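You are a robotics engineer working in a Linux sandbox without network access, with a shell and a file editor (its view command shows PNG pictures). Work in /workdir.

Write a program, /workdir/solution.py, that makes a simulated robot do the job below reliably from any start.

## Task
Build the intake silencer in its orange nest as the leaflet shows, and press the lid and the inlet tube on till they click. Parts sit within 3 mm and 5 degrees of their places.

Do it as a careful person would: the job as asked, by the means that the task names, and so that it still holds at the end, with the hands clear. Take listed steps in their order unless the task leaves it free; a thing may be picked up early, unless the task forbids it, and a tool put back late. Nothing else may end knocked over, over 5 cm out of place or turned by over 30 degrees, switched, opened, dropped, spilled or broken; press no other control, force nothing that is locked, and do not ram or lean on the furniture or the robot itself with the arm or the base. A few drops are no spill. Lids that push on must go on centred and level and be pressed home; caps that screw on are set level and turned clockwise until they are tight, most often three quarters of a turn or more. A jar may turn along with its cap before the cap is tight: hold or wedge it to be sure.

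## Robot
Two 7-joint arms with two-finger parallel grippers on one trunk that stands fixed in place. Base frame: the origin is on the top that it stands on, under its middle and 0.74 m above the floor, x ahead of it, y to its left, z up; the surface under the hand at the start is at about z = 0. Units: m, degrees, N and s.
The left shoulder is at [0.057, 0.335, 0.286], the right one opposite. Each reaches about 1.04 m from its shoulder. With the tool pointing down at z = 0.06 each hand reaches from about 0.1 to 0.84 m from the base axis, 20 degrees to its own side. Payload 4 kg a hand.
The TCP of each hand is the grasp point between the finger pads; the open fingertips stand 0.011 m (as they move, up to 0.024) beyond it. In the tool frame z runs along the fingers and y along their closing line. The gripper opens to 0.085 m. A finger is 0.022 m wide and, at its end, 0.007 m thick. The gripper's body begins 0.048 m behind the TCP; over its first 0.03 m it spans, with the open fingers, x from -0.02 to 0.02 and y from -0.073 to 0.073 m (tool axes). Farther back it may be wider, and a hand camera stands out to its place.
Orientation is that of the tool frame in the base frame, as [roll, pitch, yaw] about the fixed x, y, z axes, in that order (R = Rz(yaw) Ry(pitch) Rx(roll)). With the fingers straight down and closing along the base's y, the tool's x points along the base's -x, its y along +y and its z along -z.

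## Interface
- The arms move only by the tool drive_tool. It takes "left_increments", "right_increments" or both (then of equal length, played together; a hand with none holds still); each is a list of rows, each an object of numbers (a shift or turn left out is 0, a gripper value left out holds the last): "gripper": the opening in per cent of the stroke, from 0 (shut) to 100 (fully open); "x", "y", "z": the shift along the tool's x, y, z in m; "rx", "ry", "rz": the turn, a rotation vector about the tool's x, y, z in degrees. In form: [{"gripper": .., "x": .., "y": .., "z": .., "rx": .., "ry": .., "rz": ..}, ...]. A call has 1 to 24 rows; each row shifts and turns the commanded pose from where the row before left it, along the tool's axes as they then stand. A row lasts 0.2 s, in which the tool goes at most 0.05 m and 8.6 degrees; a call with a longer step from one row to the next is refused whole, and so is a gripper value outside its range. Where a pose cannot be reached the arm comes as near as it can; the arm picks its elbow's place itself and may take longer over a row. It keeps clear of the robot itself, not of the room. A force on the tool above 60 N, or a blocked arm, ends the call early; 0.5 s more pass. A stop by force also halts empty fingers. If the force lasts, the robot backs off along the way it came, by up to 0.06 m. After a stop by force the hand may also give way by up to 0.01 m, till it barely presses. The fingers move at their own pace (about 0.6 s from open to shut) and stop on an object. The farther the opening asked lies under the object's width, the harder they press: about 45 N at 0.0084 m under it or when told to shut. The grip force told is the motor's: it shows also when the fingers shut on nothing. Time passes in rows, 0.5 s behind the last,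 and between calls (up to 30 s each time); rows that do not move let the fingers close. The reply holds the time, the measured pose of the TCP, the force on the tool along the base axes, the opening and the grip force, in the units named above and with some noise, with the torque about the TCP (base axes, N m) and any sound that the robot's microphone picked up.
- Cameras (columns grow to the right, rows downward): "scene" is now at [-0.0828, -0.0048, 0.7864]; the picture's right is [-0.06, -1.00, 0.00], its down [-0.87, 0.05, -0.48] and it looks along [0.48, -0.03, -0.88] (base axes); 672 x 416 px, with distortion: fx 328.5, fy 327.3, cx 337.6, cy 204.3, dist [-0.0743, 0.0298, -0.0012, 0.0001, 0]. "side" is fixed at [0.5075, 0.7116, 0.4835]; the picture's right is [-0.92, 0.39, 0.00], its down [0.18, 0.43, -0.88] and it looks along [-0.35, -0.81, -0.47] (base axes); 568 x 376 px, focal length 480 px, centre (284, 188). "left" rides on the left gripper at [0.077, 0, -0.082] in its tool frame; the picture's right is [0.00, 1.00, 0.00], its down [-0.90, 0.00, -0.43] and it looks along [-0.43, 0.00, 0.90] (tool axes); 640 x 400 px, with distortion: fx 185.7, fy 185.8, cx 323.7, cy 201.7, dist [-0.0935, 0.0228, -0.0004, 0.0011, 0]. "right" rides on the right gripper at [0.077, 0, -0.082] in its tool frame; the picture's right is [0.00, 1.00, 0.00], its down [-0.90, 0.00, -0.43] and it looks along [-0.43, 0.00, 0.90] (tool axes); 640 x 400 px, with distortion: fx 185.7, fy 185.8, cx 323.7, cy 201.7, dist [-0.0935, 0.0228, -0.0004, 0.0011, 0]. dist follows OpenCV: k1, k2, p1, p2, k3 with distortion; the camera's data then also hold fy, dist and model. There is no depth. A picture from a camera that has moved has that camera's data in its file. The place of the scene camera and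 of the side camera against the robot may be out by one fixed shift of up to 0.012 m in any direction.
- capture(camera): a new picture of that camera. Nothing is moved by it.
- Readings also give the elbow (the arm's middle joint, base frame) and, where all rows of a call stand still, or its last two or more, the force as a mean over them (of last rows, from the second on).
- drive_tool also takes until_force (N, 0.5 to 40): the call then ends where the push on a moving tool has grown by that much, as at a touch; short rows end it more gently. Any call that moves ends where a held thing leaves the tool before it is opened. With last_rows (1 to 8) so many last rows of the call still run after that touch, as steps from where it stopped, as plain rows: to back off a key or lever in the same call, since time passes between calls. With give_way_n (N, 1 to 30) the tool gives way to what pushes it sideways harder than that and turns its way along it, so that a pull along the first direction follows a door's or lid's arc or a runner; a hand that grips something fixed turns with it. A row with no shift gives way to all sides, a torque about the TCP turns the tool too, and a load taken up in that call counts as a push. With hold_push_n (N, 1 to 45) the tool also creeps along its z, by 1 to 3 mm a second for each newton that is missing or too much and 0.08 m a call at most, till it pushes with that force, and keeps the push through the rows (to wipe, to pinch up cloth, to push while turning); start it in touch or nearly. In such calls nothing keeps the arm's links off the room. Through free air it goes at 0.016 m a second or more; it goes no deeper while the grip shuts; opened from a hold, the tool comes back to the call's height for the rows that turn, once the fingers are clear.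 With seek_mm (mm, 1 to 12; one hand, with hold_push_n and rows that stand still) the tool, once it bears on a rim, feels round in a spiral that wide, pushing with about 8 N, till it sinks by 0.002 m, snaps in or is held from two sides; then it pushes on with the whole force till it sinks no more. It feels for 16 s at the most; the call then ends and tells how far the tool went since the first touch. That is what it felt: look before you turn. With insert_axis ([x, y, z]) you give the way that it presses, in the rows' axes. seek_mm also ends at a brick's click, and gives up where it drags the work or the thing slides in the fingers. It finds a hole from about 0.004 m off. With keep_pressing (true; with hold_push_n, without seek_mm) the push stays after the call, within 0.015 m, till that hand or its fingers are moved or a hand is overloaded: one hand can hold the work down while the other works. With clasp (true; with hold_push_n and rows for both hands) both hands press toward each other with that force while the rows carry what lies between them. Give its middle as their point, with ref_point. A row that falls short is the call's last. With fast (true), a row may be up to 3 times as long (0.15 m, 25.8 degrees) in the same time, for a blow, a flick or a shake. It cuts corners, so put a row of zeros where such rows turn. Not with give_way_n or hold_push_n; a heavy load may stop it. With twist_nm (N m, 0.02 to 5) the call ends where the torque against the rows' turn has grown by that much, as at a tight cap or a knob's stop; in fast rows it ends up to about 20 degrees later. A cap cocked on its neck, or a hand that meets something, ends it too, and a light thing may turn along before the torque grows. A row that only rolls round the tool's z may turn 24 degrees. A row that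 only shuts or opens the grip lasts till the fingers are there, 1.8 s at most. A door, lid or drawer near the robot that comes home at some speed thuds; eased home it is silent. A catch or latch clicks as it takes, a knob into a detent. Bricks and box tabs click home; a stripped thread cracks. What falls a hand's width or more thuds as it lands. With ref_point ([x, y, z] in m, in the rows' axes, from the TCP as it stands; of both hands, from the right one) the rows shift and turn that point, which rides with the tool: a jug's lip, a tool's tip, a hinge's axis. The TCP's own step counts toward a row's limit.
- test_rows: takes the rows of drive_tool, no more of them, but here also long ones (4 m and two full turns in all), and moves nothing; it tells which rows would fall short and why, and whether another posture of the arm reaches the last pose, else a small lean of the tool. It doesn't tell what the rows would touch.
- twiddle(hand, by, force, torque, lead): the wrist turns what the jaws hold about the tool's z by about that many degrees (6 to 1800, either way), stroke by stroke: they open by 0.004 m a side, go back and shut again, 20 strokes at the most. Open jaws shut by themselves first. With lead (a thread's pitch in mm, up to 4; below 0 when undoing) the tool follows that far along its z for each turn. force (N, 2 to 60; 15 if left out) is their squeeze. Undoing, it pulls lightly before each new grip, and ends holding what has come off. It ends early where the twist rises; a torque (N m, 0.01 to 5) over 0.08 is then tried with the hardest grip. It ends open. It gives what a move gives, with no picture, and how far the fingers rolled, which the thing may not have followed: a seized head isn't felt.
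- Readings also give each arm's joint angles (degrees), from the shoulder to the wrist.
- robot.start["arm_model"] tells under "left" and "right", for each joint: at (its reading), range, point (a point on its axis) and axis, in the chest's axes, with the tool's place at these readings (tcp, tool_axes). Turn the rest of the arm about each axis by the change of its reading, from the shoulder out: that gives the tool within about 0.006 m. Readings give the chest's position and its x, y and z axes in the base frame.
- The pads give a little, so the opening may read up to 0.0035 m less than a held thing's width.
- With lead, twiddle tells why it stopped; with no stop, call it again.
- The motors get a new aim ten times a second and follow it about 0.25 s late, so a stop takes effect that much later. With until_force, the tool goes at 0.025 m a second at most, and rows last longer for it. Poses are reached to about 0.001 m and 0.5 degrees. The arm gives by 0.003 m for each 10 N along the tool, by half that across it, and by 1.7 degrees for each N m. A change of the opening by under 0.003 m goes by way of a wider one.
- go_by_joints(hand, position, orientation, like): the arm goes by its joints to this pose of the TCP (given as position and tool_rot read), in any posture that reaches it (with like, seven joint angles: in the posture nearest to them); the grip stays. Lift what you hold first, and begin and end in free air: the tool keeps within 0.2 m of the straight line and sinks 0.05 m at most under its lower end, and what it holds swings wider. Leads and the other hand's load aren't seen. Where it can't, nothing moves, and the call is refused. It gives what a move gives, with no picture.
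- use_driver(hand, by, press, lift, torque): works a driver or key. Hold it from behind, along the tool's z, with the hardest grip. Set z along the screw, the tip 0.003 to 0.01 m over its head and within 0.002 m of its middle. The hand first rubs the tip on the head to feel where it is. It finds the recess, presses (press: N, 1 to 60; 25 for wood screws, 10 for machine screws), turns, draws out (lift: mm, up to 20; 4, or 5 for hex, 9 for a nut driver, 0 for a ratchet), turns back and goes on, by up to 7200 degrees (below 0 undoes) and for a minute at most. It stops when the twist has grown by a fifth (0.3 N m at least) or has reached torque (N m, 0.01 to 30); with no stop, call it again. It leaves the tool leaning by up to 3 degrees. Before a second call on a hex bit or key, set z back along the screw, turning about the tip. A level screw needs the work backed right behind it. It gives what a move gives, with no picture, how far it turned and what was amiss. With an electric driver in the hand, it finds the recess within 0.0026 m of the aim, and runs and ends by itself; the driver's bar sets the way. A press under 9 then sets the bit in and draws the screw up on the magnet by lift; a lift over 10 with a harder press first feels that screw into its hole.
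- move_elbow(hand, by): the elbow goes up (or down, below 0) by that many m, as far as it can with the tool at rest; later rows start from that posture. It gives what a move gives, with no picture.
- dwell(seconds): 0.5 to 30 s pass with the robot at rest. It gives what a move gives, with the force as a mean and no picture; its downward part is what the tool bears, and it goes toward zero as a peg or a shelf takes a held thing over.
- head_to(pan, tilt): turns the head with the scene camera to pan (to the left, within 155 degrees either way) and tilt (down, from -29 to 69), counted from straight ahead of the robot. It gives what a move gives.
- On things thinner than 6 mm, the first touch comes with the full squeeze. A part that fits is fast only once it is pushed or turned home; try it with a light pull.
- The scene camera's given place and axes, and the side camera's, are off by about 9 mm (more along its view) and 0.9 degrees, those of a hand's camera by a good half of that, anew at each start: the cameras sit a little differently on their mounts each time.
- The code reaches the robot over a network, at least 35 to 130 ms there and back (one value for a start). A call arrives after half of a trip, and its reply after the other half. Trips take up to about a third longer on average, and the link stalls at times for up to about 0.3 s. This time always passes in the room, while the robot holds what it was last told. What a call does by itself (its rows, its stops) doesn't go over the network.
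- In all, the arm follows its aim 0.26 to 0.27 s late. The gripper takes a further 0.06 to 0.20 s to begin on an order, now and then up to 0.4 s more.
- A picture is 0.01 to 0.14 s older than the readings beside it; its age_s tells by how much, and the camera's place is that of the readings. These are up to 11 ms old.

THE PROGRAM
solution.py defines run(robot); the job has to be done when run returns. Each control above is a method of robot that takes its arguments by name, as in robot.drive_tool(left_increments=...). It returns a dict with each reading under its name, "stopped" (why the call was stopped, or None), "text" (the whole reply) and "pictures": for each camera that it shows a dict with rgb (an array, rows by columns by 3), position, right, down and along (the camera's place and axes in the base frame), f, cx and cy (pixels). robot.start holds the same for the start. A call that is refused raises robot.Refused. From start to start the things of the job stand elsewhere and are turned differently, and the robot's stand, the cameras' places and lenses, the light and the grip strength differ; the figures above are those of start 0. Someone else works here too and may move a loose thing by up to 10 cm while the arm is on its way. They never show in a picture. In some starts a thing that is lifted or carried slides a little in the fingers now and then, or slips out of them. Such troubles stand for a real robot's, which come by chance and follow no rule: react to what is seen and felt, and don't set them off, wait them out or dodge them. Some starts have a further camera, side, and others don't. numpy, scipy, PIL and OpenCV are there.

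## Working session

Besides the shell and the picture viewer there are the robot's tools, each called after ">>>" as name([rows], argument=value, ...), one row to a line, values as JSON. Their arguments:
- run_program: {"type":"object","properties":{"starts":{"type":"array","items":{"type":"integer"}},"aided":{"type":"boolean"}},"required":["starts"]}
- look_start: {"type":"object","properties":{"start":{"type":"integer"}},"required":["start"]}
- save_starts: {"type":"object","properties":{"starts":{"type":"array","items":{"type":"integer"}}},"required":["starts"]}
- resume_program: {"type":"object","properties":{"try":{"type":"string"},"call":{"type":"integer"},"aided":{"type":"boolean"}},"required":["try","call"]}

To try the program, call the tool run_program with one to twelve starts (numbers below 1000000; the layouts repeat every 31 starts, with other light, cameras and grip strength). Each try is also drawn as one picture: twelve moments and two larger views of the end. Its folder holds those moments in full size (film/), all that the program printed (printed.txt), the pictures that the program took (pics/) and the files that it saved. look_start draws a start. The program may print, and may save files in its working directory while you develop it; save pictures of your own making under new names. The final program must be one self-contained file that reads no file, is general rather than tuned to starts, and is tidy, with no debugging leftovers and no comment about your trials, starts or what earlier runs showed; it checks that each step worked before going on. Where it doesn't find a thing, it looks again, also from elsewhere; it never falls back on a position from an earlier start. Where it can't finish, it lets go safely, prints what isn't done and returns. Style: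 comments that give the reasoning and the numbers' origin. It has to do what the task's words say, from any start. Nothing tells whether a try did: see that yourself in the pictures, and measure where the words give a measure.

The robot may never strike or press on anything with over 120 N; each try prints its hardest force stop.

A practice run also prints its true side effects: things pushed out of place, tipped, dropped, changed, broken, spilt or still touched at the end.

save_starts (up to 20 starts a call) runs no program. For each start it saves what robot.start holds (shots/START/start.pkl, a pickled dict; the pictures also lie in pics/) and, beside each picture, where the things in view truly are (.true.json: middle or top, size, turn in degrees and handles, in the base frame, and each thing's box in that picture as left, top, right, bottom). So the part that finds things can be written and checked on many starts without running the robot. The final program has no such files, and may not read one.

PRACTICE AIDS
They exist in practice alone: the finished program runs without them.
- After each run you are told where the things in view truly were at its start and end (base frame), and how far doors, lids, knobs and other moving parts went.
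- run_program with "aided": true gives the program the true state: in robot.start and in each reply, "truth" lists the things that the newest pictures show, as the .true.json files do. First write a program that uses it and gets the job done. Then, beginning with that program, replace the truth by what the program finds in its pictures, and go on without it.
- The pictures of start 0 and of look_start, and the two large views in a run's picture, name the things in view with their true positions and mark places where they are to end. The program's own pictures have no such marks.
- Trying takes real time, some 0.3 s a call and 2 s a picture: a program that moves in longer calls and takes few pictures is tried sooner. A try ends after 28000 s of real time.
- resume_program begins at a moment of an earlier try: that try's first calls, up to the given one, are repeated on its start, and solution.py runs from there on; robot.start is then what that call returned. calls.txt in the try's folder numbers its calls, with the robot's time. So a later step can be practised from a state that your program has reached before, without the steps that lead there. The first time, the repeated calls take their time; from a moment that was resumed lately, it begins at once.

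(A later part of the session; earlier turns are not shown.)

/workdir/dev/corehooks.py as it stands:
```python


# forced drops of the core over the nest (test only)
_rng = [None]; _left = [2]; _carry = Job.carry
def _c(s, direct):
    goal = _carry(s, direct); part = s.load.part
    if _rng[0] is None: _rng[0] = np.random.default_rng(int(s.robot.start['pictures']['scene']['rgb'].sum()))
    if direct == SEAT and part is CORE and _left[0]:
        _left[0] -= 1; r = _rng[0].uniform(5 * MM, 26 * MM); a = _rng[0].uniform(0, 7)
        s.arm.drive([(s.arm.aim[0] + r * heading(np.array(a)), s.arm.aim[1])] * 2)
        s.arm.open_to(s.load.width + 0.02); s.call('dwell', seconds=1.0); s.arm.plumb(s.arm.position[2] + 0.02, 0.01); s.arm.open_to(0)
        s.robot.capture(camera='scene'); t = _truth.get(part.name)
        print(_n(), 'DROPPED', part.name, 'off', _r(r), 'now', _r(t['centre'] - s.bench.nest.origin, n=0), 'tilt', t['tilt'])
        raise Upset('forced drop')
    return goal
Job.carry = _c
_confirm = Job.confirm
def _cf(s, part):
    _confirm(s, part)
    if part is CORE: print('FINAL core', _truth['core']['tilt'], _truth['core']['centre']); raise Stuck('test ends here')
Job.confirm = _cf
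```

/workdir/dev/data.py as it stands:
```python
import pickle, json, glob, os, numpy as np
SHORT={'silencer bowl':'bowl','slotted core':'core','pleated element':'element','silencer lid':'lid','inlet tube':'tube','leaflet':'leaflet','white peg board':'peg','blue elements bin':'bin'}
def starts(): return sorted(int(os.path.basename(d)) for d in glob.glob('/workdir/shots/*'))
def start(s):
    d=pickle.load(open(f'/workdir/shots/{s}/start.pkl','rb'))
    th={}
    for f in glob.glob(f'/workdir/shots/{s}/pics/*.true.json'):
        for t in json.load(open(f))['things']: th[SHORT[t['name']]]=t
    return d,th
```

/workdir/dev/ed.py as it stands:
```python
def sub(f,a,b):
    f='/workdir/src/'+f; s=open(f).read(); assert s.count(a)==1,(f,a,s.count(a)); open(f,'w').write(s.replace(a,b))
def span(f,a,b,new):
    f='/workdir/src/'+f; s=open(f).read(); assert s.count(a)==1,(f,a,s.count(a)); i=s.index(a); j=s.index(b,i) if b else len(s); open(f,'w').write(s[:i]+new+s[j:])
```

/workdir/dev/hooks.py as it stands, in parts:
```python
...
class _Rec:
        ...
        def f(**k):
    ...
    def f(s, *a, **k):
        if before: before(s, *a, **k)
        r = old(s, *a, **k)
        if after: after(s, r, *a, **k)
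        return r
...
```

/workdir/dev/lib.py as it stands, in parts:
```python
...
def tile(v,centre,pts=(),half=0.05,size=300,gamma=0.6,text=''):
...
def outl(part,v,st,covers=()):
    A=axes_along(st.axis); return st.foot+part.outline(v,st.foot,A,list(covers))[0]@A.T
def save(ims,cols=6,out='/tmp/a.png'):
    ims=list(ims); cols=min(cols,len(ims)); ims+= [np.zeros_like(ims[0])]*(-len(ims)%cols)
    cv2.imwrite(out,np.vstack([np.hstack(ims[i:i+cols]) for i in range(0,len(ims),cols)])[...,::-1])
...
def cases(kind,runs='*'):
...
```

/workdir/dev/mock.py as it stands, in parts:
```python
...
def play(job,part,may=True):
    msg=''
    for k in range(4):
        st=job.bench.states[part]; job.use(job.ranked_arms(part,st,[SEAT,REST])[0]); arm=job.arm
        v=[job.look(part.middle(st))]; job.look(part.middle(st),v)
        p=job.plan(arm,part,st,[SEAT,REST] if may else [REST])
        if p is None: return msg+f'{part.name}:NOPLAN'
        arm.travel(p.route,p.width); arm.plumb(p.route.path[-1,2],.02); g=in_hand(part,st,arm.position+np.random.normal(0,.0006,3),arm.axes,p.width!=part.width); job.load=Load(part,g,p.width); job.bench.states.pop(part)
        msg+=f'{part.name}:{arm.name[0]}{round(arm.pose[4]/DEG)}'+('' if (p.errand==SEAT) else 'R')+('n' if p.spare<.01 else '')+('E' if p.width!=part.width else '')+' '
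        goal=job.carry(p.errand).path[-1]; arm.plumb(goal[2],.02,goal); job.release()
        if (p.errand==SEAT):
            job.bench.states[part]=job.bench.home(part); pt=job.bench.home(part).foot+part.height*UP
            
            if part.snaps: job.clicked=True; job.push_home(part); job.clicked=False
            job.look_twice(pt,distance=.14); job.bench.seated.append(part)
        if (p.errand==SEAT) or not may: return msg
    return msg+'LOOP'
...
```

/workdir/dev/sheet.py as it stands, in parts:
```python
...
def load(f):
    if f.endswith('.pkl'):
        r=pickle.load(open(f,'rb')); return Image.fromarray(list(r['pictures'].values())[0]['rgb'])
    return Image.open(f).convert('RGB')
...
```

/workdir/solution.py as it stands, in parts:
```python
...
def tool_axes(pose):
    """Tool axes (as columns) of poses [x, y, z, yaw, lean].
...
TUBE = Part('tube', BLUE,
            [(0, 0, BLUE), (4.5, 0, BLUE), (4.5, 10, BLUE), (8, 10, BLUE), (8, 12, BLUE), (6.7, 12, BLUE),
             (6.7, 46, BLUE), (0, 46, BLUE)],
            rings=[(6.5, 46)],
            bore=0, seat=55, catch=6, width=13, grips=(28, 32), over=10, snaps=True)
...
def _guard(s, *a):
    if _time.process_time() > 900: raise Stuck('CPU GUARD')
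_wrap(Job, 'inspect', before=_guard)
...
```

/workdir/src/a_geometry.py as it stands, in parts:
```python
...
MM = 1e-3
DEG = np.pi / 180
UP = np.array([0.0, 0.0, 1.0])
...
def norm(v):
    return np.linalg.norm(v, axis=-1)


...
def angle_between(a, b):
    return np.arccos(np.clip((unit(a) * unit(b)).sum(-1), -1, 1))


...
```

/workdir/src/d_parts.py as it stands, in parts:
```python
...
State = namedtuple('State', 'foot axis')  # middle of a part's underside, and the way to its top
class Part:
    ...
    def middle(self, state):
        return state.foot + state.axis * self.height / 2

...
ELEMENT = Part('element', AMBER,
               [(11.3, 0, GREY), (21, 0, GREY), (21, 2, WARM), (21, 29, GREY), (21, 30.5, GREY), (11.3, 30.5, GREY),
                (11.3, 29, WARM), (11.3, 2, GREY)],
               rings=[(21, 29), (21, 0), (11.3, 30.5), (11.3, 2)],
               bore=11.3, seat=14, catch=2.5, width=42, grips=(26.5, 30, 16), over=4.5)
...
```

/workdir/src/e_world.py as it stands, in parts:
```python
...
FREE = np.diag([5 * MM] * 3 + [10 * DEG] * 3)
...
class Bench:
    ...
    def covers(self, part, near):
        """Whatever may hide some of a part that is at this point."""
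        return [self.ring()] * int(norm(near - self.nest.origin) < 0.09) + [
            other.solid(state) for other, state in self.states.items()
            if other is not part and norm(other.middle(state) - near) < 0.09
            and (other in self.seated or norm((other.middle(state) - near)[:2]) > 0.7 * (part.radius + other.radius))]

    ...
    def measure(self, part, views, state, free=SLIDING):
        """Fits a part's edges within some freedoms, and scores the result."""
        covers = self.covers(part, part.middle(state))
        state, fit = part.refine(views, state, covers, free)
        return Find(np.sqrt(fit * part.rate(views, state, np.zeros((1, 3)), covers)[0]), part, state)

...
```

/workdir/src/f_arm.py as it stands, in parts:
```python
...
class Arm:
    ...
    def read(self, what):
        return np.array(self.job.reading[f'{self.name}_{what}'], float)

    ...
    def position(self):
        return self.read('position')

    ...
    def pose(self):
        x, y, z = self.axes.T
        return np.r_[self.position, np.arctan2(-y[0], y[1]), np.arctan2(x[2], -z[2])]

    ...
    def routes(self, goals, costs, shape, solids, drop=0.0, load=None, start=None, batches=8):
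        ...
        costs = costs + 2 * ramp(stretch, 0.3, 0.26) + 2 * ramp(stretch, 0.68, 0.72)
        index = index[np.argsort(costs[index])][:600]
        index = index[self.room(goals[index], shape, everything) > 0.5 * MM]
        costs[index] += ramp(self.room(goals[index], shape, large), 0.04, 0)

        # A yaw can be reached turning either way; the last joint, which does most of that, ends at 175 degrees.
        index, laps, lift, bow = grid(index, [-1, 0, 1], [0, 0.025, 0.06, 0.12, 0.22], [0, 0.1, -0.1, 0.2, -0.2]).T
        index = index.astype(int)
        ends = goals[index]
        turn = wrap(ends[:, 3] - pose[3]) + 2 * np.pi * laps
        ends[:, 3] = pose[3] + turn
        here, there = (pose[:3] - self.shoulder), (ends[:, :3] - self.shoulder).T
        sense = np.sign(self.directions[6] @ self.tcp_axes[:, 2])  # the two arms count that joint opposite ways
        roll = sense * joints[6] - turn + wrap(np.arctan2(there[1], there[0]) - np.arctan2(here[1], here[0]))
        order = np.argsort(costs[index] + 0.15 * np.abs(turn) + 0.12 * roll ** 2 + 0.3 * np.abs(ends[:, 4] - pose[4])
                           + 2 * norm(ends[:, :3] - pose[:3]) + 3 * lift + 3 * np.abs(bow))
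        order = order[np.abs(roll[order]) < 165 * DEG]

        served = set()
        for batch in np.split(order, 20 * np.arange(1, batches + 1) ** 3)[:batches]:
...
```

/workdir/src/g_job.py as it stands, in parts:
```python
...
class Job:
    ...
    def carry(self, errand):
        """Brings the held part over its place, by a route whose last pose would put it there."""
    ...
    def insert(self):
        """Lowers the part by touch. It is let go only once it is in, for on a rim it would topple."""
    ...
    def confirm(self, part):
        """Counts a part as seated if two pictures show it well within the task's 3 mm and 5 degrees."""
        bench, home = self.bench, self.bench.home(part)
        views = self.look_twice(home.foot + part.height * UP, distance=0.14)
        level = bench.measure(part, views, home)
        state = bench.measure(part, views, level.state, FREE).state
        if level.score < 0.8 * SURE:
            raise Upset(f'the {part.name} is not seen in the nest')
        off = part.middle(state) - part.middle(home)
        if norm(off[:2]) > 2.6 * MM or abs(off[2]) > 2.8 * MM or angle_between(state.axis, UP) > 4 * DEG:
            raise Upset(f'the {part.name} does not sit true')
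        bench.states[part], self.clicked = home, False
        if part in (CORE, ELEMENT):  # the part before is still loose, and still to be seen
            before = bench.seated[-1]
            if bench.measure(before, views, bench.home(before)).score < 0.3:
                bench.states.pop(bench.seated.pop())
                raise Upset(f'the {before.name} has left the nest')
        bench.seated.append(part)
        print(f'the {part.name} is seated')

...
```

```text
truly, at the end (base frame, m): silencer bowl middle [0.27, 0.0, 0.023], turned -27.0 degrees; slotted core middle [0.27, 0.001, 0.032], turned 101.0 degrees; pleated element middle [0.27, 0.0, 0.03], turned -23.0 degrees; silencer lid middle [0.27, 0.0, 0.047], turned -108.0 degrees; inlet tube middle [0.27, 0.0, 0.078], turned 127.0 degrees; white peg board middle [0.32, -0.19, 0.009], turned -90.0 degrees; leaflet middle [0.525, -0.105, 0.133], turned -92.0 degrees
1 grip tube gap 13.2 slide 0.0
   #172 t310.9 ('until_force', 4) [270.0, 0.1, 97.6] excess 0.2 F [-0.5, -1.2, 0.8] gap 13.2 touch heard: snap
#180 confirm flat tube at [270.0, -0.0, 78.0] tilt 0 off home [-0.5, 0.3, 0.0] s0.92
#180 confirm free tube at [270.0, -0.0, 79.0] tilt 0 off home [-0.5, 0.3, 0.6] s0.92
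the tube is seated
the silencer is built
END calls 182 pictures 44 cpu 57 sim [325.1]
                                                                                                                                                                                                                                                                                                                                                                                                                                                                                                                                                                                                                                                                                                                                                                                                                                                                                                                                                                                                                                                                                                                                                                                                                                                                                                                                                                                                                                                                                                                                                                                                                                                                                                                                                                                                                                                                                                                                                                                                                                                                                                                                                                                    .

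start 128: the program ran to its end; ended at 286 s after 173 calls; force stops 0; side effects: none; picture: runs/020_start128/film.png
truly, at the start (base frame, m): silencer bowl middle [0.364, 0.294, 0.013], turned -178.0 degrees; slotted core middle [0.118, -0.085, 0.018], turned -40.0 degrees; pleated element middle [0.361, 0.178, 0.016], turned -75.0 degrees; silencer lid middle [0.415, -0.086, 0.019], turned -63.0 degrees; inlet tube middle [0.205, -0.094, 0.023], turned -107.0 degrees; white peg board middle [0.32, -0.14, 0.009], turned -90.0 degrees; leaflet middle [0.577, 0.067, 0.133], turned -88.0 degrees
truly, at the end (base frame, m): silencer bowl middle [0.27, 0.051, 0.023], turned 154.0 degrees; slotted core middle [0.27, 0.051, 0.032], turned 53.0 degrees; pleated element middle [0.27, 0.051, 0.03], turned -116.0 degrees; silencer lid middle [0.27, 0.051, 0.047], turned -78.0 degrees; inlet tube middle [0.27, 0.051, 0.078], turned -62.0 degrees; white peg board middle [0.32, -0.14, 0.009], turned -90.0 degrees
162 grip tube gap 13.2 slide 0.0
   #163 t273.9 ('until_force', 4) [270.1, 50.3, 99.4] excess 0.6 F [0.1, 0.2, 0.0] gap 13.2 touch heard: snap
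#171 confirm flat tube at [270.0, 51.0, 78.0] tilt 0 off home [0.1, 0.9, 0.0] s0.84
#171 confirm free tube at [270.0, 51.0, 78.0] tilt 0 off home [0.1, 0.9, -0.2] s0.84
the tube is seated
the silencer is built
END calls 173 pictures 42 cpu 50 sim [285.7]
                                                                                                                                                                                                                                                                                                                                                                                                                                                                                                                                                                                                                                                                                                                                                                                                                                                                                                                                                                                                                                                                                                                                                                                                                                                                                                                                                                                                                                                                                                                                                                                                                                                                                                                                                                                                                                                                                                                                                                                                                                                                                                                                                                                    .

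start 129: the program ran to its end; ended at 305 s after 161 calls; force stops 0; side effects: none; picture: runs/020_start129/film.png
truly, at the start (base frame, m): silencer bowl middle [0.219, 0.356, 0.013], turned -160.0 degrees; slotted core middle [0.458, -0.144, 0.018], turned -56.0 degrees; pleated element middle [0.329, 0.26, 0.016], turned 85.0 degrees; silencer lid middle [0.193, -0.041, 0.019], turned 30.0 degrees; inlet tube middle [0.227, 0.041, 0.023], turned 10.0 degrees; leaflet middle [0.6, 0.019, 0.133], turned -85.0 degrees; white peg board middle [0.37, -0.09, 0.009], turned -90.0 degrees; blue elements bin middle [0.63, 0.72, 0.045], turned -88.0 degrees
truly, at the end (base frame, m): silencer bowl middle [0.32, 0.1, 0.023], turned -165.0 degrees; slotted core middle [0.319, 0.1, 0.032], turned -45.0 degrees; pleated element middle [0.32, 0.099, 0.03], turned 96.0 degrees; silencer lid middle [0.32, 0.1, 0.047], turned 16.0 degrees; inlet tube middle [0.32, 0.1, 0.078], turned 55.0 degrees; white peg board middle [0.37, -0.09, 0.009], turned -90.0 degrees
 grip tube gap 13.2 slide 0.0
   #151 t291.9 ('until_force', 4) [320.2, 99.1, 98.9] excess 0.4 F [0.4, 0.3, 1.2] gap 13.2 touch heard: snap
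#159 confirm flat tube at [320.0, 99.0, 78.0] tilt 0 off home [0.0, -0.3, 0.0] s0.79
#159 confirm free tube at [320.0, 99.0, 76.0] tilt 0 off home [-0.4, -0.2, -1.8] s0.83
the tube is seated
the silencer is built
END calls 161 pictures 39 cpu 63 sim [305.4]
                                                                                                                                                                                                                                                                                                                                                                                                                                                                                                                                                                                                                                                                                                                                                                                                                                                                                                                                                                                                                                                                                                                                                                                                                                                                                                                                                                                                                                                                                                                                                                                                                                                                                                                                                                                                                                                                                                                                                                                                                                                                                                                                                                                    .

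start 130: the program ran to its end; ended at 276 s after 160 calls; force stops 0; side effects: none; picture: runs/020_start130/film.png
truly, at the start (base frame, m): silencer bowl middle [0.19, 0.173, 0.013], turned 114.0 degrees; slotted core middle [0.144, 0.018, 0.018], turned -48.0 degrees; pleated element middle [0.251, 0.301, 0.016], turned -65.0 degrees; silencer lid middle [0.378, 0.149, 0.019], turned -163.0 degrees; inlet tube middle [0.127, -0.05, 0.023], turned -79.0 degrees; blue elements bin middle [0.58, 0.67, 0.045], turned -88.0 degrees; leaflet middle [0.597, 0.069, 0.133], turned -88.0 degrees; white peg board middle [0.32, -0.14, 0.009], turned -90.0 degrees
truly, at the end (base frame, m): silencer bowl middle [0.269, 0.05, 0.023], turned 122.0 degrees; slotted core middle [0.269, 0.05, 0.032], turned -60.0 degrees; pleated element middle [0.27, 0.05, 0.03], turned -58.0 degrees; silencer lid middle [0.269, 0.05, 0.047], turned -147.0 degrees; inlet tube middle [0.269, 0.05, 0.078], turned -124.0 degrees; white peg board middle [0.32, -0.14, 0.009], turned -90.0 degrees
9 grip tube gap 13.1 slide 0.0
   #150 t261.3 ('until_force', 4) [271.9, 49.0, 97.7] excess 0.3 F [-0.5, 0.8, 0.6] gap 13.1 touch heard: snap
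#158 confirm flat tube at [270.0, 50.0, 78.0] tilt 0 off home [-0.7, 0.2, 0.0] s0.84
#158 confirm free tube at [270.0, 51.0, 79.0] tilt 0 off home [-0.6, 0.2, 0.6] s0.86
the tube is seated
the silencer is built
END calls 160 pictures 39 cpu 48 sim [276.3]
                                                                                                                                                                                                                                                                                                                                                                                                                                                                                                                                                                                                                                                                                                                                                                                                                                                                                                                                                                                                                                                                                                                                                                                                                                                                                                                                                                                                                                                                                                                                                                                                                                                                                                                                                                                                                                                                                                                                                                                                                                                                                                                                                                                    .

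start 131: the program ran to its end; ended at 314 s after 188 calls; force stops 0; side effects: none; picture: runs/020_start131/film.png
truly, at the start (base frame, m): silencer bowl middle [0.589, -0.083, 0.013], turned -18.0 degrees; slotted core middle [0.728, -0.038, 0.018], turned -12.0 degrees; pleated element middle [0.807, -0.011, 0.016], turned 106.0 degrees; silencer lid middle [0.746, -0.108, 0.019], turned 151.0 degrees; inlet tube middle [0.602, 0.094, 0.023], turned -56.0 degrees; white peg board middle [0.46, -0.02, 0.009], turned 180.0 degrees; leaflet middle [0.762, -0.275, 0.133], turned 175.0 degrees
truly, at the end (base frame, m): silencer bowl middle [0.649, 0.03, 0.023], turned 32.0 degrees; slotted core middle [0.65, 0.03, 0.032], turned -11.0 degrees; pleated element middle [0.649, 0.03, 0.03], turned 107.0 degrees; silencer lid middle [0.649, 0.03, 0.047], turned 137.0 degrees; inlet tube middle [0.649, 0.03, 0.078], turned -85.0 degrees
 grip tube gap 13.5 slide 0.0
   #178 t301.2 ('until_force', 4) [650.1, 30.4, 97.6] excess 0.3 F [-0.1, -0.5, 0.4] gap 13.5 touch heard: snap
#186 confirm flat tube at [649.0, 31.0, 78.0] tilt 0 off home [-0.3, 0.3, 0.0] s0.86
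#186 confirm free tube at [649.0, 31.0, 79.0] tilt 0 off home [-0.2, 0.3, 0.5] s0.88
the tube is seated
the silencer is built
END calls 188 pictures 47 cpu 66 sim [313.8]
                                                                                                                                                                                                                                                                                                                                                                                                                                                                                                                                                                                                                                                                                                                                                                                                                                                                                                                                                                                                                                                                                                                                                                                                                                                                                                                                                                                                                                                                                                                                                                                                                                                                                                                                                                                                                                                                                                                                                                                                                                                                                                                                                                                    .

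start 132: the program ran to its end; ended at 339 s after 192 calls; force stops 0; side effects: none; picture: runs/020_start132/film.png
truly, at the start (base frame, m): silencer bowl middle [0.117, 0.048, 0.013], turned 118.0 degrees; slotted core middle [0.246, -0.089, 0.028], turned -35.0 degrees; pleated element middle [0.045, 0.139, 0.016], turned 21.0 degrees; silencer lid middle [0.226, 0.102, 0.019], turned 0.0 degrees; inlet tube middle [0.319, -0.074, 0.023], turned 116.0 degrees; leaflet middle [0.494, -0.124, 0.133], turned -94.0 degrees; white peg board middle [0.27, -0.24, 0.009], turned -90.0 degrees; blue elements bin middle [0.53, 0.57, 0.045], turned -88.0 degrees
truly, at the end (base frame, m): silencer bowl middle [0.221, -0.05, 0.023], turned 152.0 degrees; slotted core middle [0.221, -0.049, 0.032], turned -16.0 degrees; pleated element middle [0.221, -0.049, 0.03], turned 56.0 degrees; silencer lid middle [0.221, -0.05, 0.047], turned 15.0 degrees; inlet tube middle [0.221, -0.05, 0.078], turned 131.0 degrees; white peg board middle [0.27, -0.24, 0.009], turned -90.0 degrees; leaflet middle [0.494, -0.124, 0.133], turned -94.0 degrees; blue elements bin middle [0.53, 0.57, 0.045], turned -88.0 degrees
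 grip tube gap 13.5 slide 0.0
   #182 t323.7 ('until_force', 4) [220.1, -50.7, 99.7] excess 0.5 F [0.0, 0.2, 0.9] gap 13.5 touch heard: snap
#190 confirm flat tube at [221.0, -51.0, 78.0] tilt 0 off home [0.3, -0.1, 0.0] s0.88
#190 confirm free tube at [220.0, -51.0, 79.0] tilt 0 off home [0.1, 0.0, 1.1] s0.90
the tube is seated
the silencer is built
END calls 192 pictures 40 cpu 49 sim [338.6]
                                                                                                                                                                                                                                                                                                                                                                                                                                                                                                                                                                                                                                                                                                                                                                                                                                                                                                                                                                                                                                                                                                                                                                                                                                                                                                                                                                                                                                                                                                                                                                                                                                                                                                                                                                                                                                                                                                                                                                                                                                                                                  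                                                                                                  .

start 133: the program ran to its end; ended at 280 s after 163 calls; force stops 0; side effects: none; picture: runs/020_start133/film.png
truly, at the start (base frame, m): silencer bowl middle [0.259, 0.201, 0.013], turned -10.0 degrees; slotted core middle [0.196, 0.145, 0.018], turned -52.0 degrees; pleated element middle [0.367, 0.195, 0.016], turned 130.0 degrees; silencer lid middle [0.201, -0.156, 0.019], turned -103.0 degrees; inlet tube middle [0.492, -0.135, 0.023], turned 114.0 degrees; leaflet middle [0.636, -0.036, 0.133], turned -96.0 degrees; white peg board middle [0.37, -0.14, 0.009], turned -90.0 degrees
truly, at the end (base frame, m): silencer bowl middle [0.32, 0.05, 0.023], turned -4.0 degrees; slotted core middle [0.32, 0.049, 0.032], turned -62.0 degrees; pleated element middle [0.32, 0.05, 0.03], turned 150.0 degrees; silencer lid middle [0.32, 0.05, 0.047], turned -59.0 degrees; inlet tube middle [0.32, 0.05, 0.078], turned 130.0 degrees; white peg board middle [0.37, -0.14, 0.009], turned -90.0 degrees
8) ('seek_mm', 3) [319.1, 50.3, 98.8] excess 0.3 F [0.4, 0.1, 1.2] gap 13.1  it sank and bears again, or is held from two sides heard: snap
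#161 confirm flat tube at [319.0, 50.0, 78.0] tilt 0 off home [-0.8, -0.1, 0.0] s0.83
#161 confirm free tube at [319.0, 50.0, 78.0] tilt 1 off home [-0.4, -0.2, 0.5] s0.84
the tube is seated
the silencer is built
END calls 163 pictures 39 cpu 44 sim [280.4]
                                                                                                                                                                                                                                                                                                                                                                                                                                                                                                                                                                                                                                                                                                                                                                                                                                                                                                                                                                                                                                                                                                                                                                                                                                                                                                                                                                                                                                                                                                                                                                                                                                                                                                                                                                                                                                                                                                                                                                                                                                                                                                                                                                                    .

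start 134: the program ran to its end; ended at 368 s after 205 calls; force stops 0; side effects: none; picture: runs/020_start134/film.png
truly, at the start (base frame, m): silencer bowl middle [0.42, -0.007, 0.013], turned -29.0 degrees; slotted core middle [0.162, -0.14, 0.018], turned -14.0 degrees; pleated element middle [0.204, -0.034, 0.016], turned -14.0 degrees; silencer lid middle [0.287, -0.234, 0.019], turned 81.0 degrees; inlet tube middle [0.409, -0.178, 0.023], turned -11.0 degrees; leaflet middle [0.594, -0.195, 0.133], turned -96.0 degrees; white peg board middle [0.37, -0.29, 0.009], turned -90.0 degrees
truly, at the end (base frame, m): silencer bowl middle [0.319, -0.1, 0.023], turned -24.0 degrees; slotted core middle [0.32, -0.1, 0.032], turned -7.0 degrees; pleated element middle [0.319, -0.1, 0.03], turned 6.0 degrees; silencer lid middle [0.319, -0.1, 0.047], turned 81.0 degrees; inlet tube middle [0.319, -0.1, 0.078], turned -7.0 degrees; white peg board middle [0.37, -0.29, 0.009], turned -90.0 degrees; leaflet middle [0.594, -0.195, 0.133], turned -96.0 degrees; blue elements bin middle [0.63, 0.52, 0.045], turned -88.0 degrees
be gap 13.1 slide 0.0
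   #195 t355.0 ('until_force', 4) [319.4, -100.0, 97.9] excess -0.1 F [0.3, -0.6, 0.3] gap 13.1 touch heard: snap
#203 confirm flat tube at [319.0, -100.0, 78.0] tilt 0 off home [-0.7, -0.1, 0.0] s0.75
#203 confirm free tube at [319.0, -100.0, 77.0] tilt 1 off home [-0.8, 0.4, -1.4] s0.75
the tube is seated
the silencer is built
END calls 205 pictures 46 cpu 87 sim [368.4]
                                                                                                                                                                                                                                                                                                                                                                                                                                                                                                                                                                                                                                                                                                                                                                                                                                                                                                                                                                                                                                                                                                                                                                                                                                                                                                                                                                                                                                                                                                                                                                                                                                                                                                                                                                                                                                                                                                                                                                                                                                                                                                        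                                                                            .

start 135: the program ran to its end; ended at 442 s after 194 calls; force stops 0; side effects: none; picture: runs/020_start135/film.png
truly, at the start (base frame, m): silencer bowl middle [0.147, 0.047, 0.013], turned 59.0 degrees; slotted core middle [0.28, -0.001, 0.028], turned -104.0 degrees; pleated element middle [0.299, 0.17, 0.016], turned 86.0 degrees; silencer lid middle [0.187, -0.222, 0.019], turned -135.0 degrees; inlet tube middle [0.24, -0.065, 0.023], turned 110.0 degrees; leaflet middle [0.527, -0.061, 0.133], turned -75.0 degrees; white peg board middle [0.32, -0.14, 0.009], turned -90.0 degrees
truly, at the end (base frame, m): silencer bowl middle [0.27, 0.049, 0.023], turned 76.0 degrees; slotted core middle [0.27, 0.049, 0.032], turned -85.0 degrees; pleated element middle [0.27, 0.049, 0.03], turned 98.0 degrees; silencer lid middle [0.27, 0.049, 0.047], turned -135.0 degrees; inlet tube middle [0.27, 0.049, 0.078], turned 124.0 degrees; white peg board middle [0.32, -0.14, 0.009], turned -90.0 degrees; leaflet middle [0.527, -0.061, 0.133], turned -75.0 degrees
ip tube gap 13.3 slide 0.0
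   #184 t428.2 ('until_force', 4) [269.2, 49.6, 97.7] excess 0.1 F [0.0, -0.6, -0.9] gap 13.3 touch heard: snap
#192 confirm flat tube at [269.0, 49.0, 78.0] tilt 0 off home [-0.0, -0.5, 0.0] s0.89
#192 confirm free tube at [269.0, 49.0, 78.0] tilt 0 off home [-0.1, -0.7, 0.4] s0.90
the tube is seated
the silencer is built
END calls 194 pictures 48 cpu 185 sim [442.5]
                                                                                                                                                                                                                                                                                                                                                                                                                                                                                                                                                                                                                                                                                                                                                                                                                                                                                                                                                                                                                                                                                                                                                                                                                                                                                                                                                                                                                                                                                                                                                                                                                                                                                                                                                                                                                                                                                                                                                                                                                                                                                                             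                                                                       .
```

```bash
cd /workdir; cp solution.py dev/solution_020.py; grep -H 'trouble\|thud\|stopped\|REST\|POUR\|slide [-1-9]' runs/020_*/printed.txt | sed 's/runs.020_start//; s/.printed.txt//' | cut -c1-170; echo; grep -v 'until_force' runs/020_start135/printed.txt | cut -c1-170 | head -40
```

```text
124:trouble: stopped in row 9 (right hand): the held thing left the tool
126:trouble: stopped in row 15 (left hand): the held thing left the tool
126:#87 PICK left bowl at [551.0, 30.0, 22.0] tilt 0 yaw/lean [90.0, -30.0] POUR 20.0
127:trouble: the bowl is no longer where it was
127:#119 grip element gap 42.0 slide 2.3
131:trouble: the bowl is no longer where it was
132:#69 grip bowl gap 49.2 slide -9.6
134:#65 grip bowl gap 55.5 slide -4.9
134:#91 grip core gap 15.9 slide -3.2
134:trouble: the element does not sit true
135:   #97 t173.0 [269.1, 48.6, 161.5] excess 102.5 F [-0.2, -0.1, 0.5] gap 0.0  the held thing left the tool heard: thud
135:trouble: stopped in row 15 (left hand): the held thing left the tool

#7 head bowl at [147.0, 48.0, 12.0] tilt 0 s0.85; lid at [191.0, -226.0, 18.0] tilt 0 s0.84; tube at [245.0, -66.0, 23.0] tilt 0 s0.82; element at [299.0, 176.0, 15.0] ti
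#20 identify None [271.0, 50.0, 0.0] | core at [281.0, -1.0, 28.0] tilt 0 s0.83; element at [299.0, 170.0, 15.0] tilt 0 s0.80; tube at [241.0, -65.0, 23.0] tilt 0 s0.72
#20 calibrated right [1.5, 1.7, 0.0] [-0.04, 0.16, -0.26] nest [270.56, 50.1] 0.2 board [326.1, -146.9]
#35 identify None [269.0, 50.0, 0.0] | element at [298.0, 170.0, 15.0] tilt 0 s0.85; core at [280.0, -1.0, 28.0] tilt 0 s0.83; tube at [239.0, -65.0, 23.0] tilt 0 s0.72
#35 calibrated left [1.3, -8.1, -1.9] [-0.79, 0.5, 0.14] nest [269.37, 49.99] 0.2 board [326.1, -146.9]
#42 identify bowl [145.0, 44.0, 12.0] | core at [280.0, -1.0, 28.0] tilt 0 s0.86; bowl at [147.0, 47.0, 12.0] tilt 0 s0.81
#43 PICK left bowl at [147.0, 47.0, 12.0] tilt 0 yaw/lean [75.0, 0.0] seat 20.0
#45 hover s0.84 [-0.2, 0.6, 0.0]
   #47 t100.0 [146.2, 46.1, 32.1]  F [0.4, 1.0, 4.1] gap 55.4 
#50 grip bowl gap 55.4 slide 0.0
#59 confirm flat bowl at [269.0, 50.0, 22.0] tilt 0 off home [-0.6, 0.2, 0.0] s0.78
#59 confirm free bowl at [269.0, 50.0, 22.0] tilt 0 off home [-0.7, 0.3, -0.2] s0.78
the bowl is seated
#66 identify core [280.0, -1.0, 28.0] | core at [280.0, -1.0, 28.0] tilt 0 s0.86; tube at [239.0, -65.0, 23.0] tilt 0 s0.80; lid at [270.0, 38.0, 32.0] tilt 0 s0.46
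#67 PICK left core at [280.0, -1.0, 28.0] tilt 0 yaw/lean [60.0, 0.0] seat 20.0
#69 hover s0.85 [-0.0, -0.0, 0.0]
#74 grip core gap 16.1 slide 0.0
#83 confirm flat core at [269.0, 50.0, 32.0] tilt 0 off home [-0.3, -0.1, 0.0] s0.85
#83 confirm free core at [269.0, 50.0, 33.0] tilt 1 off home [-0.3, -0.4, 0.9] s0.85
#83 confirm flat bowl at [269.0, 50.0, 22.0] tilt 0 off home [-0.3, 0.1, 0.0] s0.58
the core is seated
#90 identify element [298.0, 170.0, 15.0] | element at [299.0, 170.0, 15.0] tilt 0 s0.84; lid at [275.0, 61.0, 32.0] tilt 0 s0.41
#91 PICK left element at [299.0, 170.0, 15.0] tilt 0 yaw/lean [135.0, 0.0] seat 20.0
#93 hover s0.85 [-0.3, 0.2, 0.0]
   #97 t173.0 [269.1, 48.6, 161.5] excess 102.5 F [-0.2, -0.1, 0.5] gap 0.0  the held thing left the tool heard: thud
trouble: stopped in row 15 (left hand): the held thing left the tool
#104 identify element [269.0, 49.0, 15.0] | tube at [239.0, -65.0, 23.0] tilt 0 s0.77; element at [269.0, 45.0, 36.0] tilt 42 s0.43
#107 head lid at [189.0, -230.0, 18.0] tilt 0 s0.84; tube at [241.0, -70.0, 23.0] tilt 0 s0.82; element at [315.0, 116.0, 15.0] tilt 0 s0.65
#114 identify element [315.0, 116.0, 15.0] | element at [271.0, 50.0, 29.0] tilt 0 s0.56
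#120 identify element [271.0, 50.0, 29.0] | element at [314.0, 114.0, 21.0] tilt 23 s0.78; lid at [276.0, 42.0, 32.0] tilt 0 s0.47
#123 identify element [271.0, 50.0, 29.0] | element at [314.0, 114.0, 21.0] tilt 23 s0.76
#124 PICK left element at [314.0, 114.0, 21.0] tilt 23 yaw/lean [62.0, 10.0] seat 20.0
#126 hover s0.81 [-0.1, -0.2, 0.0]
#131 grip element gap 41.7 slide 0.0
#141 confirm flat element at [270.0, 50.0, 29.0] tilt 0 off home [0.8, 0.5, 0.0] s0.71
#141 confirm free element at [270.0, 51.0, 30.0] tilt 1 off home [0.7, 0.5, 0.6] s0.71
#141 confirm flat core at [270.0, 50.0, 32.0] tilt 0 off home [0.5, 0.5, 0.0] s0.72
the element is seated
#148 identify lid [189.0, -230.0, 18.0] | lid at [187.0, -222.0, 18.0] tilt 0 s0.76
#149 PICK left lid at [187.0, -222.0, 18.0] tilt 0 yaw/lean [90.0, 0.0] seat 20.0
```

View /workdir/runs/020_start126/film.png

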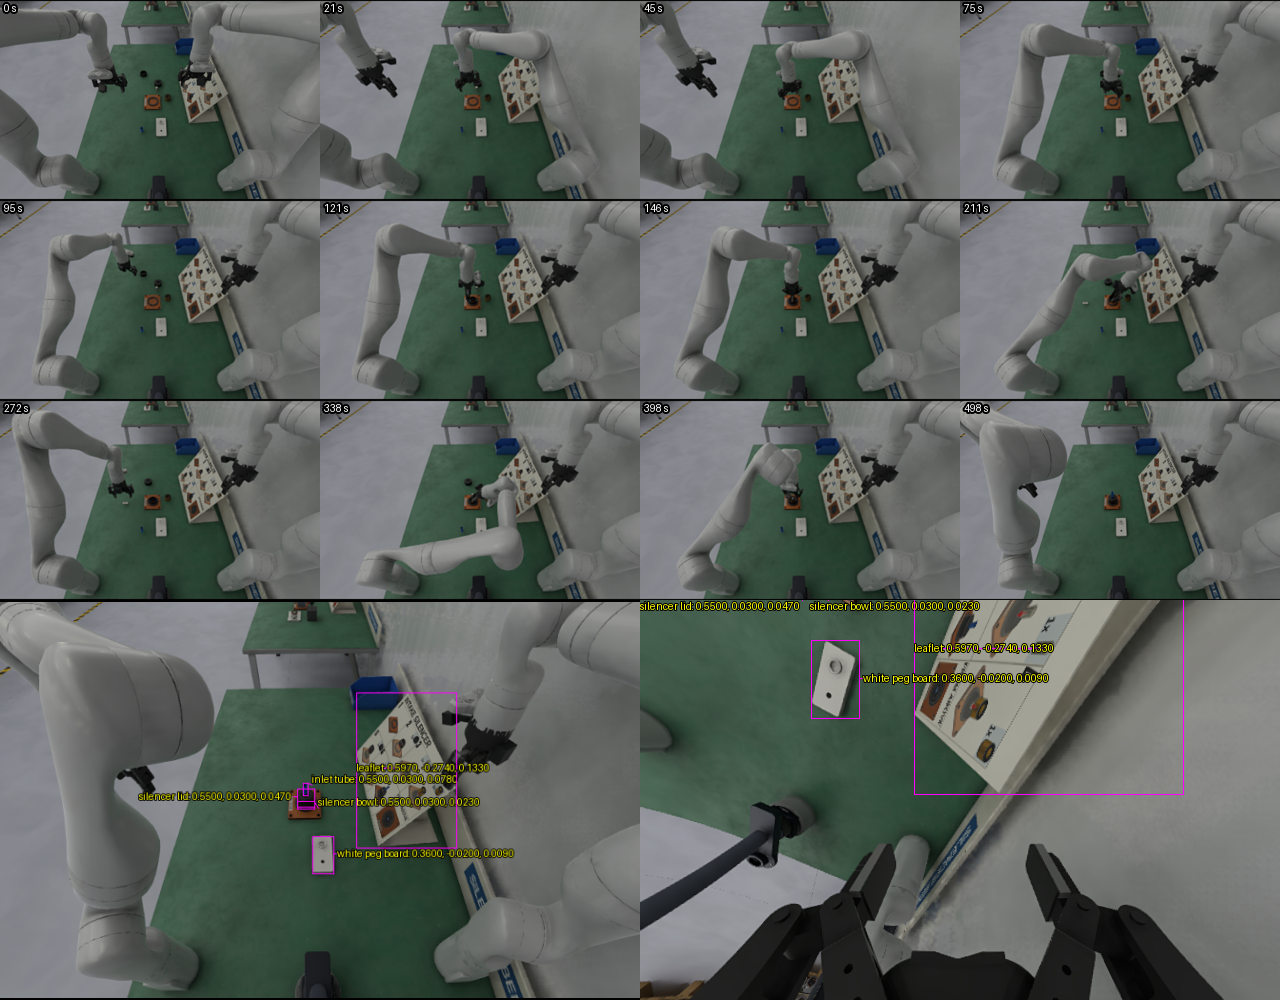

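```bash
cd /workdir; sed -n '/core is seated/,/element is seated/p' runs/020_start134/printed.txt | cut -c1-170; cat > /tmp/e.py <<'EOF'
s=open('/workdir/dev/mock.py').read()
s=s.replace("goal=job.carry(p.errand).path[-1];","z0=arm.position[2]; r=job.carry(p.errand); goal=r.path[-1]; msg+=f'^{(r.path[:,2].max()-z0)/MM:.0f} ';")
open('/workdir/dev/mock.py','w').write(s)
EOF
python3 /tmp/e.py; cat > dev/mockall.sh <<'EOF'
cd /workdir/dev; export OMP_NUM_THREADS=1
timeout 550 python3 mock.py 1 3 5 7 9 11 13 15 17 19 21 23 25 27 29 2>&1 | cut -c1-250 > /tmp/m1.txt &  timeout 550 python3 mock.py 0 2 4 6 8 10 12 14 16 18 20 22 24 26 28 30 2>&1 | cut -c1-250 > /tmp/m2.txt; wait
cat /tmp/m1.txt /tmp/m2.txt | sed 's/\[\[.*\]\]//; s/\[[-0-9, ]*\]//g' | sort -n
EOF
bash dev/mockall.sh > /tmp/before.txt; grep -o '[a-z]*:[lr][-0-9n]* ^[0-9]*' /tmp/before.txt | sed 's/:.* / /' | sort | uniq -c | tr '\n' ';'
```

```text
the core is seated
#107 identify element [204.0, -33.0, 15.0] | element at [203.0, -33.0, 15.0] tilt 0 s0.81
#108 PICK left element at [203.0, -33.0, 15.0] tilt 0 yaw/lean [90.0, 0.0] seat 20.0
#110 hover s0.82 [0.3, -0.1, 0.0]
#115 grip element gap 42.1 slide 0.0
   #117 t200.7 ('until_force', 4) [319.1, -99.9, 58.4] excess -0.5 F [0.3, 0.0, 0.8] gap 42.1 touch
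#125 confirm flat element at [319.0, -101.0, 29.0] tilt 0 off home [-0.8, -0.9, 0.0] s0.63
#125 confirm free element at [319.0, -100.0, 31.0] tilt 4 off home [-0.7, -0.1, 1.6] s0.66
trouble: the element does not sit true
#133 identify element [319.0, -100.0, 29.0] | element at [318.0, -99.0, 28.0] tilt 7 s0.62
#134 PICK left element at [318.0, -99.0, 28.0] tilt 7 yaw/lean [122.0, 0.0] seat 20.0
#136 hover s0.61 [-0.4, -1.4, 0.0]
#141 grip element gap 41.7 slide 0.0
   #142 t265.3 ('until_force', 4) [318.0, -98.1, 80.6] excess 17.5 F [-0.2, 0.5, -0.4] gap 41.7 touch
   #144 t268.2 ('until_force', 4) [320.2, -98.3, 81.9] excess 18.9 F [-1.2, 0.5, 0.9] gap 41.7 touch
#154 confirm flat element at [320.0, -100.0, 29.0] tilt 0 off home [0.7, -0.0, 0.0] s0.56
#154 confirm free element at [321.0, -100.0, 30.0] tilt 4 off home [1.3, 0.1, 1.2] s0.62
#154 confirm flat core at [321.0, -101.0, 32.0] tilt 0 off home [1.3, -1.0, 0.0] s0.59
the element is seated
      1 bowl ^120;      1 bowl ^220;     29 bowl ^60;      1 core ^120;     30 core ^60;      7 element ^120;      2 element ^64;     16 element ^65;      6 element ^66;      7 lid ^120;      4 lid ^64;     13 lid ^65;      7 lid ^66;     31 tube ^120;
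```

```bash
cd /workdir; export OMP_NUM_THREADS=1; for p in bowl core element lid tube; do echo -n "$p: "; grep -h "confirm free $p" runs/01[0-9]_*/printed.txt runs/020_*/printed.txt | sed 's/.* tilt \([0-9]*\) .*/\1/' | sort -n | uniq -c | awk '{printf "%s°x%s ",$2,$1}'; echo; done; cat > /tmp/t.py <<'EOF'
import sys; sys.path.insert(0,'/workdir/dev')
from lib import *
ims=[]
for c,b,vs in cases('confirm','020_start134'):
    if c['part']=='element':
        st=State(*c['state']); f=b.measure(ELEMENT,vs,st,FREE)
        for v in vs:
            ims.append(tile(v,ELEMENT.middle(st),half=.04,text=c['tag']))
            ims.append(tile(v,ELEMENT.middle(st),[(outl(ELEMENT,v,f.state,b.covers(ELEMENT,ELEMENT.middle(st))),(255,0,0))],half=.04))
save(ims,4)
EOF
python3 /tmp/t.py
```

```text
bowl: 0°x19 1°x62 2°x3 
core: 0°x19 1°x31 2°x11 3°x1 4°x1 8°x1 
element: 0°x1 1°x16 2°x24 3°x9 4°x4 
lid: 0°x7 1°x39 2°x1 
tube: 0°x39 1°x8 
```

View /tmp/a.png

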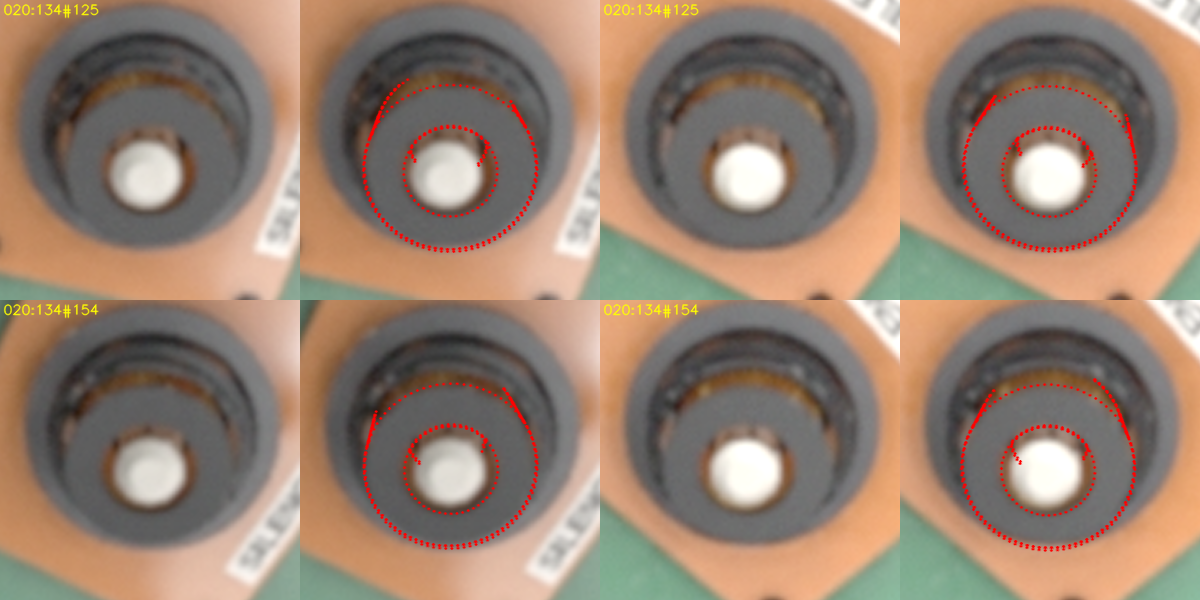

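```bash
cd /workdir; cat > /tmp/e.py <<'EOF'
import sys; sys.path.insert(0,'/workdir/dev')
from ed import *
sub('f_arm.py','''        ends = goals[index]
        turn =''','''        ends = goals[index]
        if load:  # a part crosses level and no higher than it must, in case it falls
            lift += np.maximum(ends[:, 2] + drop - pose[2], 0)
        turn =''')
sub('g_job.py','''        if norm(off[:2]) > 2.6 * MM or abs(off[2]) > 2.8 * MM or angle_between(state.axis, UP) > 4 * DEG:
''','''        # The element's grey cap merges with the ring, which feigns a tilt; a true one would keep the lid from clicking.
        tilt = angle_between(state.axis, UP) - 3 * DEG * (part is ELEMENT)
        if norm(off[:2]) > 2.6 * MM or abs(off[2]) > 2.8 * MM or tilt > 4 * DEG:
''')
EOF
python3 /tmp/e.py; bash dev/mockall.sh > /tmp/after.txt; grep -o '[a-z]*:[lr][-0-9n]* ^[0-9]*' /tmp/after.txt | sed 's/:.* / /' | sort | uniq -c | tr '\n' ';'; echo; grep -i 'upset\|noplan\|R \|loop' /tmp/after.txt;  awk 'length>120{print FILENAME":"FNR": "$0}' src/*.py
```

```text
      1 bowl ^154;      1 bowl ^31;      6 bowl ^32;     14 bowl ^33;      3 bowl ^34;      1 bowl ^58;      1 bowl ^59;      2 bowl ^92;      2 bowl ^93;      1 core ^39;      2 core ^40;      4 core ^41;      3 core ^49;      9 core ^50;     10 core ^51;      1 core ^52;      1 core ^88;      1 element ^125;      2 element ^64;     20 element ^65;      8 element ^66;      1 lid ^185;      1 lid ^64;     19 lid ^65;      9 lid ^66;      1 lid ^90;      1 tube ^79;     16 tube ^80;     14 tube ^81;
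24     core:r0R ^35 bowl:l0 ^58 core:l0 ^51 element:l0 ^65 lid:l0 ^66 tube:l-10 ^81  81 815 19
25 core:r0R ^71 bowl:r0 ^31 core:r0 ^49 element:l0 ^65 lid:l0 ^66 tube:l0 ^81  81 772 18
```

```bash
cd /workdir; cat > /tmp/e.py <<'EOF'
import sys; sys.path.insert(0,'/workdir/dev')
from ed import *
sub('f_arm.py','''        if load:  # a part crosses level and no higher than it must, in case it falls
            lift += np.maximum(ends[:, 2] + drop - pose[2], 0)
''','''        if load:  # it crosses level: low, in case it falls, yet above any loose part that was moved into the way
            bottom = pose[2] + (load[0] @ tool_axes(pose)[2]).min()
            lift += np.maximum(ends[:, 2] + drop - pose[2], max(TUBE.height + 8 * MM - bottom, 0))
''')
EOF
python3 /tmp/e.py; bash dev/mockall.sh > /tmp/after.txt; grep -o '[a-z]*:[lr][-0-9n]* ^[0-9]*' /tmp/after.txt | sed 's/:.* / /' | sort | uniq -c | tr '\n' ';'; echo; grep -i 'upset\|noplan\|R \|loop' /tmp/after.txt; POUR=1 bash dev/mockall.sh | grep -o 'zmax [0-9.]*\|UPSET.*\|NOPLAN' | sort | uniq -c | tr '\n' ';';  awk 'length>120{print FILENAME":"FNR": "$0}' src/*.py; dev/build.sh; cat dev/corehooks.py >> solution.py; sed -i 's/process_time() > 900/process_time() > 600/' solution.py
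```

```text
      1 bowl ^173;      2 bowl ^52;     14 bowl ^53;      9 bowl ^54;      1 bowl ^55;      3 bowl ^78;      1 bowl ^79;      1 core ^42;      1 core ^43;      4 core ^44;      1 core ^45;      1 core ^52;      6 core ^53;      9 core ^54;      7 core ^55;      1 core ^87;      1 element ^124;      4 element ^64;     12 element ^65;     12 element ^66;      2 element ^67;      1 lid ^185;      4 lid ^64;     10 lid ^65;     15 lid ^66;      1 lid ^89;      1 tube ^79;     12 tube ^80;     16 tube ^81;      2 tube ^82;
24     core:r0R ^45 bowl:l0 ^54 core:l0 ^54 element:l0 ^67 lid:l0 ^64 tube:l-10 ^81  81 819 20
25 core:r0R ^69 bowl:r0 ^53 core:r0 ^54 element:l0 ^66 lid:l0 ^66 tube:l0 ^80  81 777 18
      1 UPSET no way to carry the bowl 30 375 8;      1 UPSET no way to carry the bowl 31 400 9;      1 zmax 0.084;     10 zmax 0.085;     11 zmax 0.086;      1 zmax 0.087;      1 zmax 0.109;      2 zmax 0.110;      1 zmax 0.111;      2 zmax 0.145;      1 zmax 0.206;1904 solution.py
```

```bash
cd /workdir; grep -h UPSET /tmp/m1.txt /tmp/m2.txt | cut -c1-220; grep -h '\^1[2-9][0-9]' /tmp/after.txt
```

```text
11 [[0.36, 0.38], [0.36, -0.38]]bowl:r0 ^79 POUR right [-105.  -30.] z41.2 spare 0.02 zmax 0.085 d 0.045 dyaw 90 -> [0.128 0.181 0.061] [-45.  80.] UPSET no way to carry the bowl 31 400 9
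28 [[0.36, 0.38], [0.36, -0.38]]bowl:l0 ^53 POUR left [135. -30.] z41.2 spare 0.02 UPSET no way to carry the bowl 30 375 8
8     bowl:r-20 ^173 core:r10 ^45 element:r0 ^124 lid:r0 ^66 tube:r0 ^81  74 763 16
17 bowl:r0 ^53 core:r0 ^55 element:l0 ^66 lid:l0 ^185 tube:l-10 ^81  74 784 19
```

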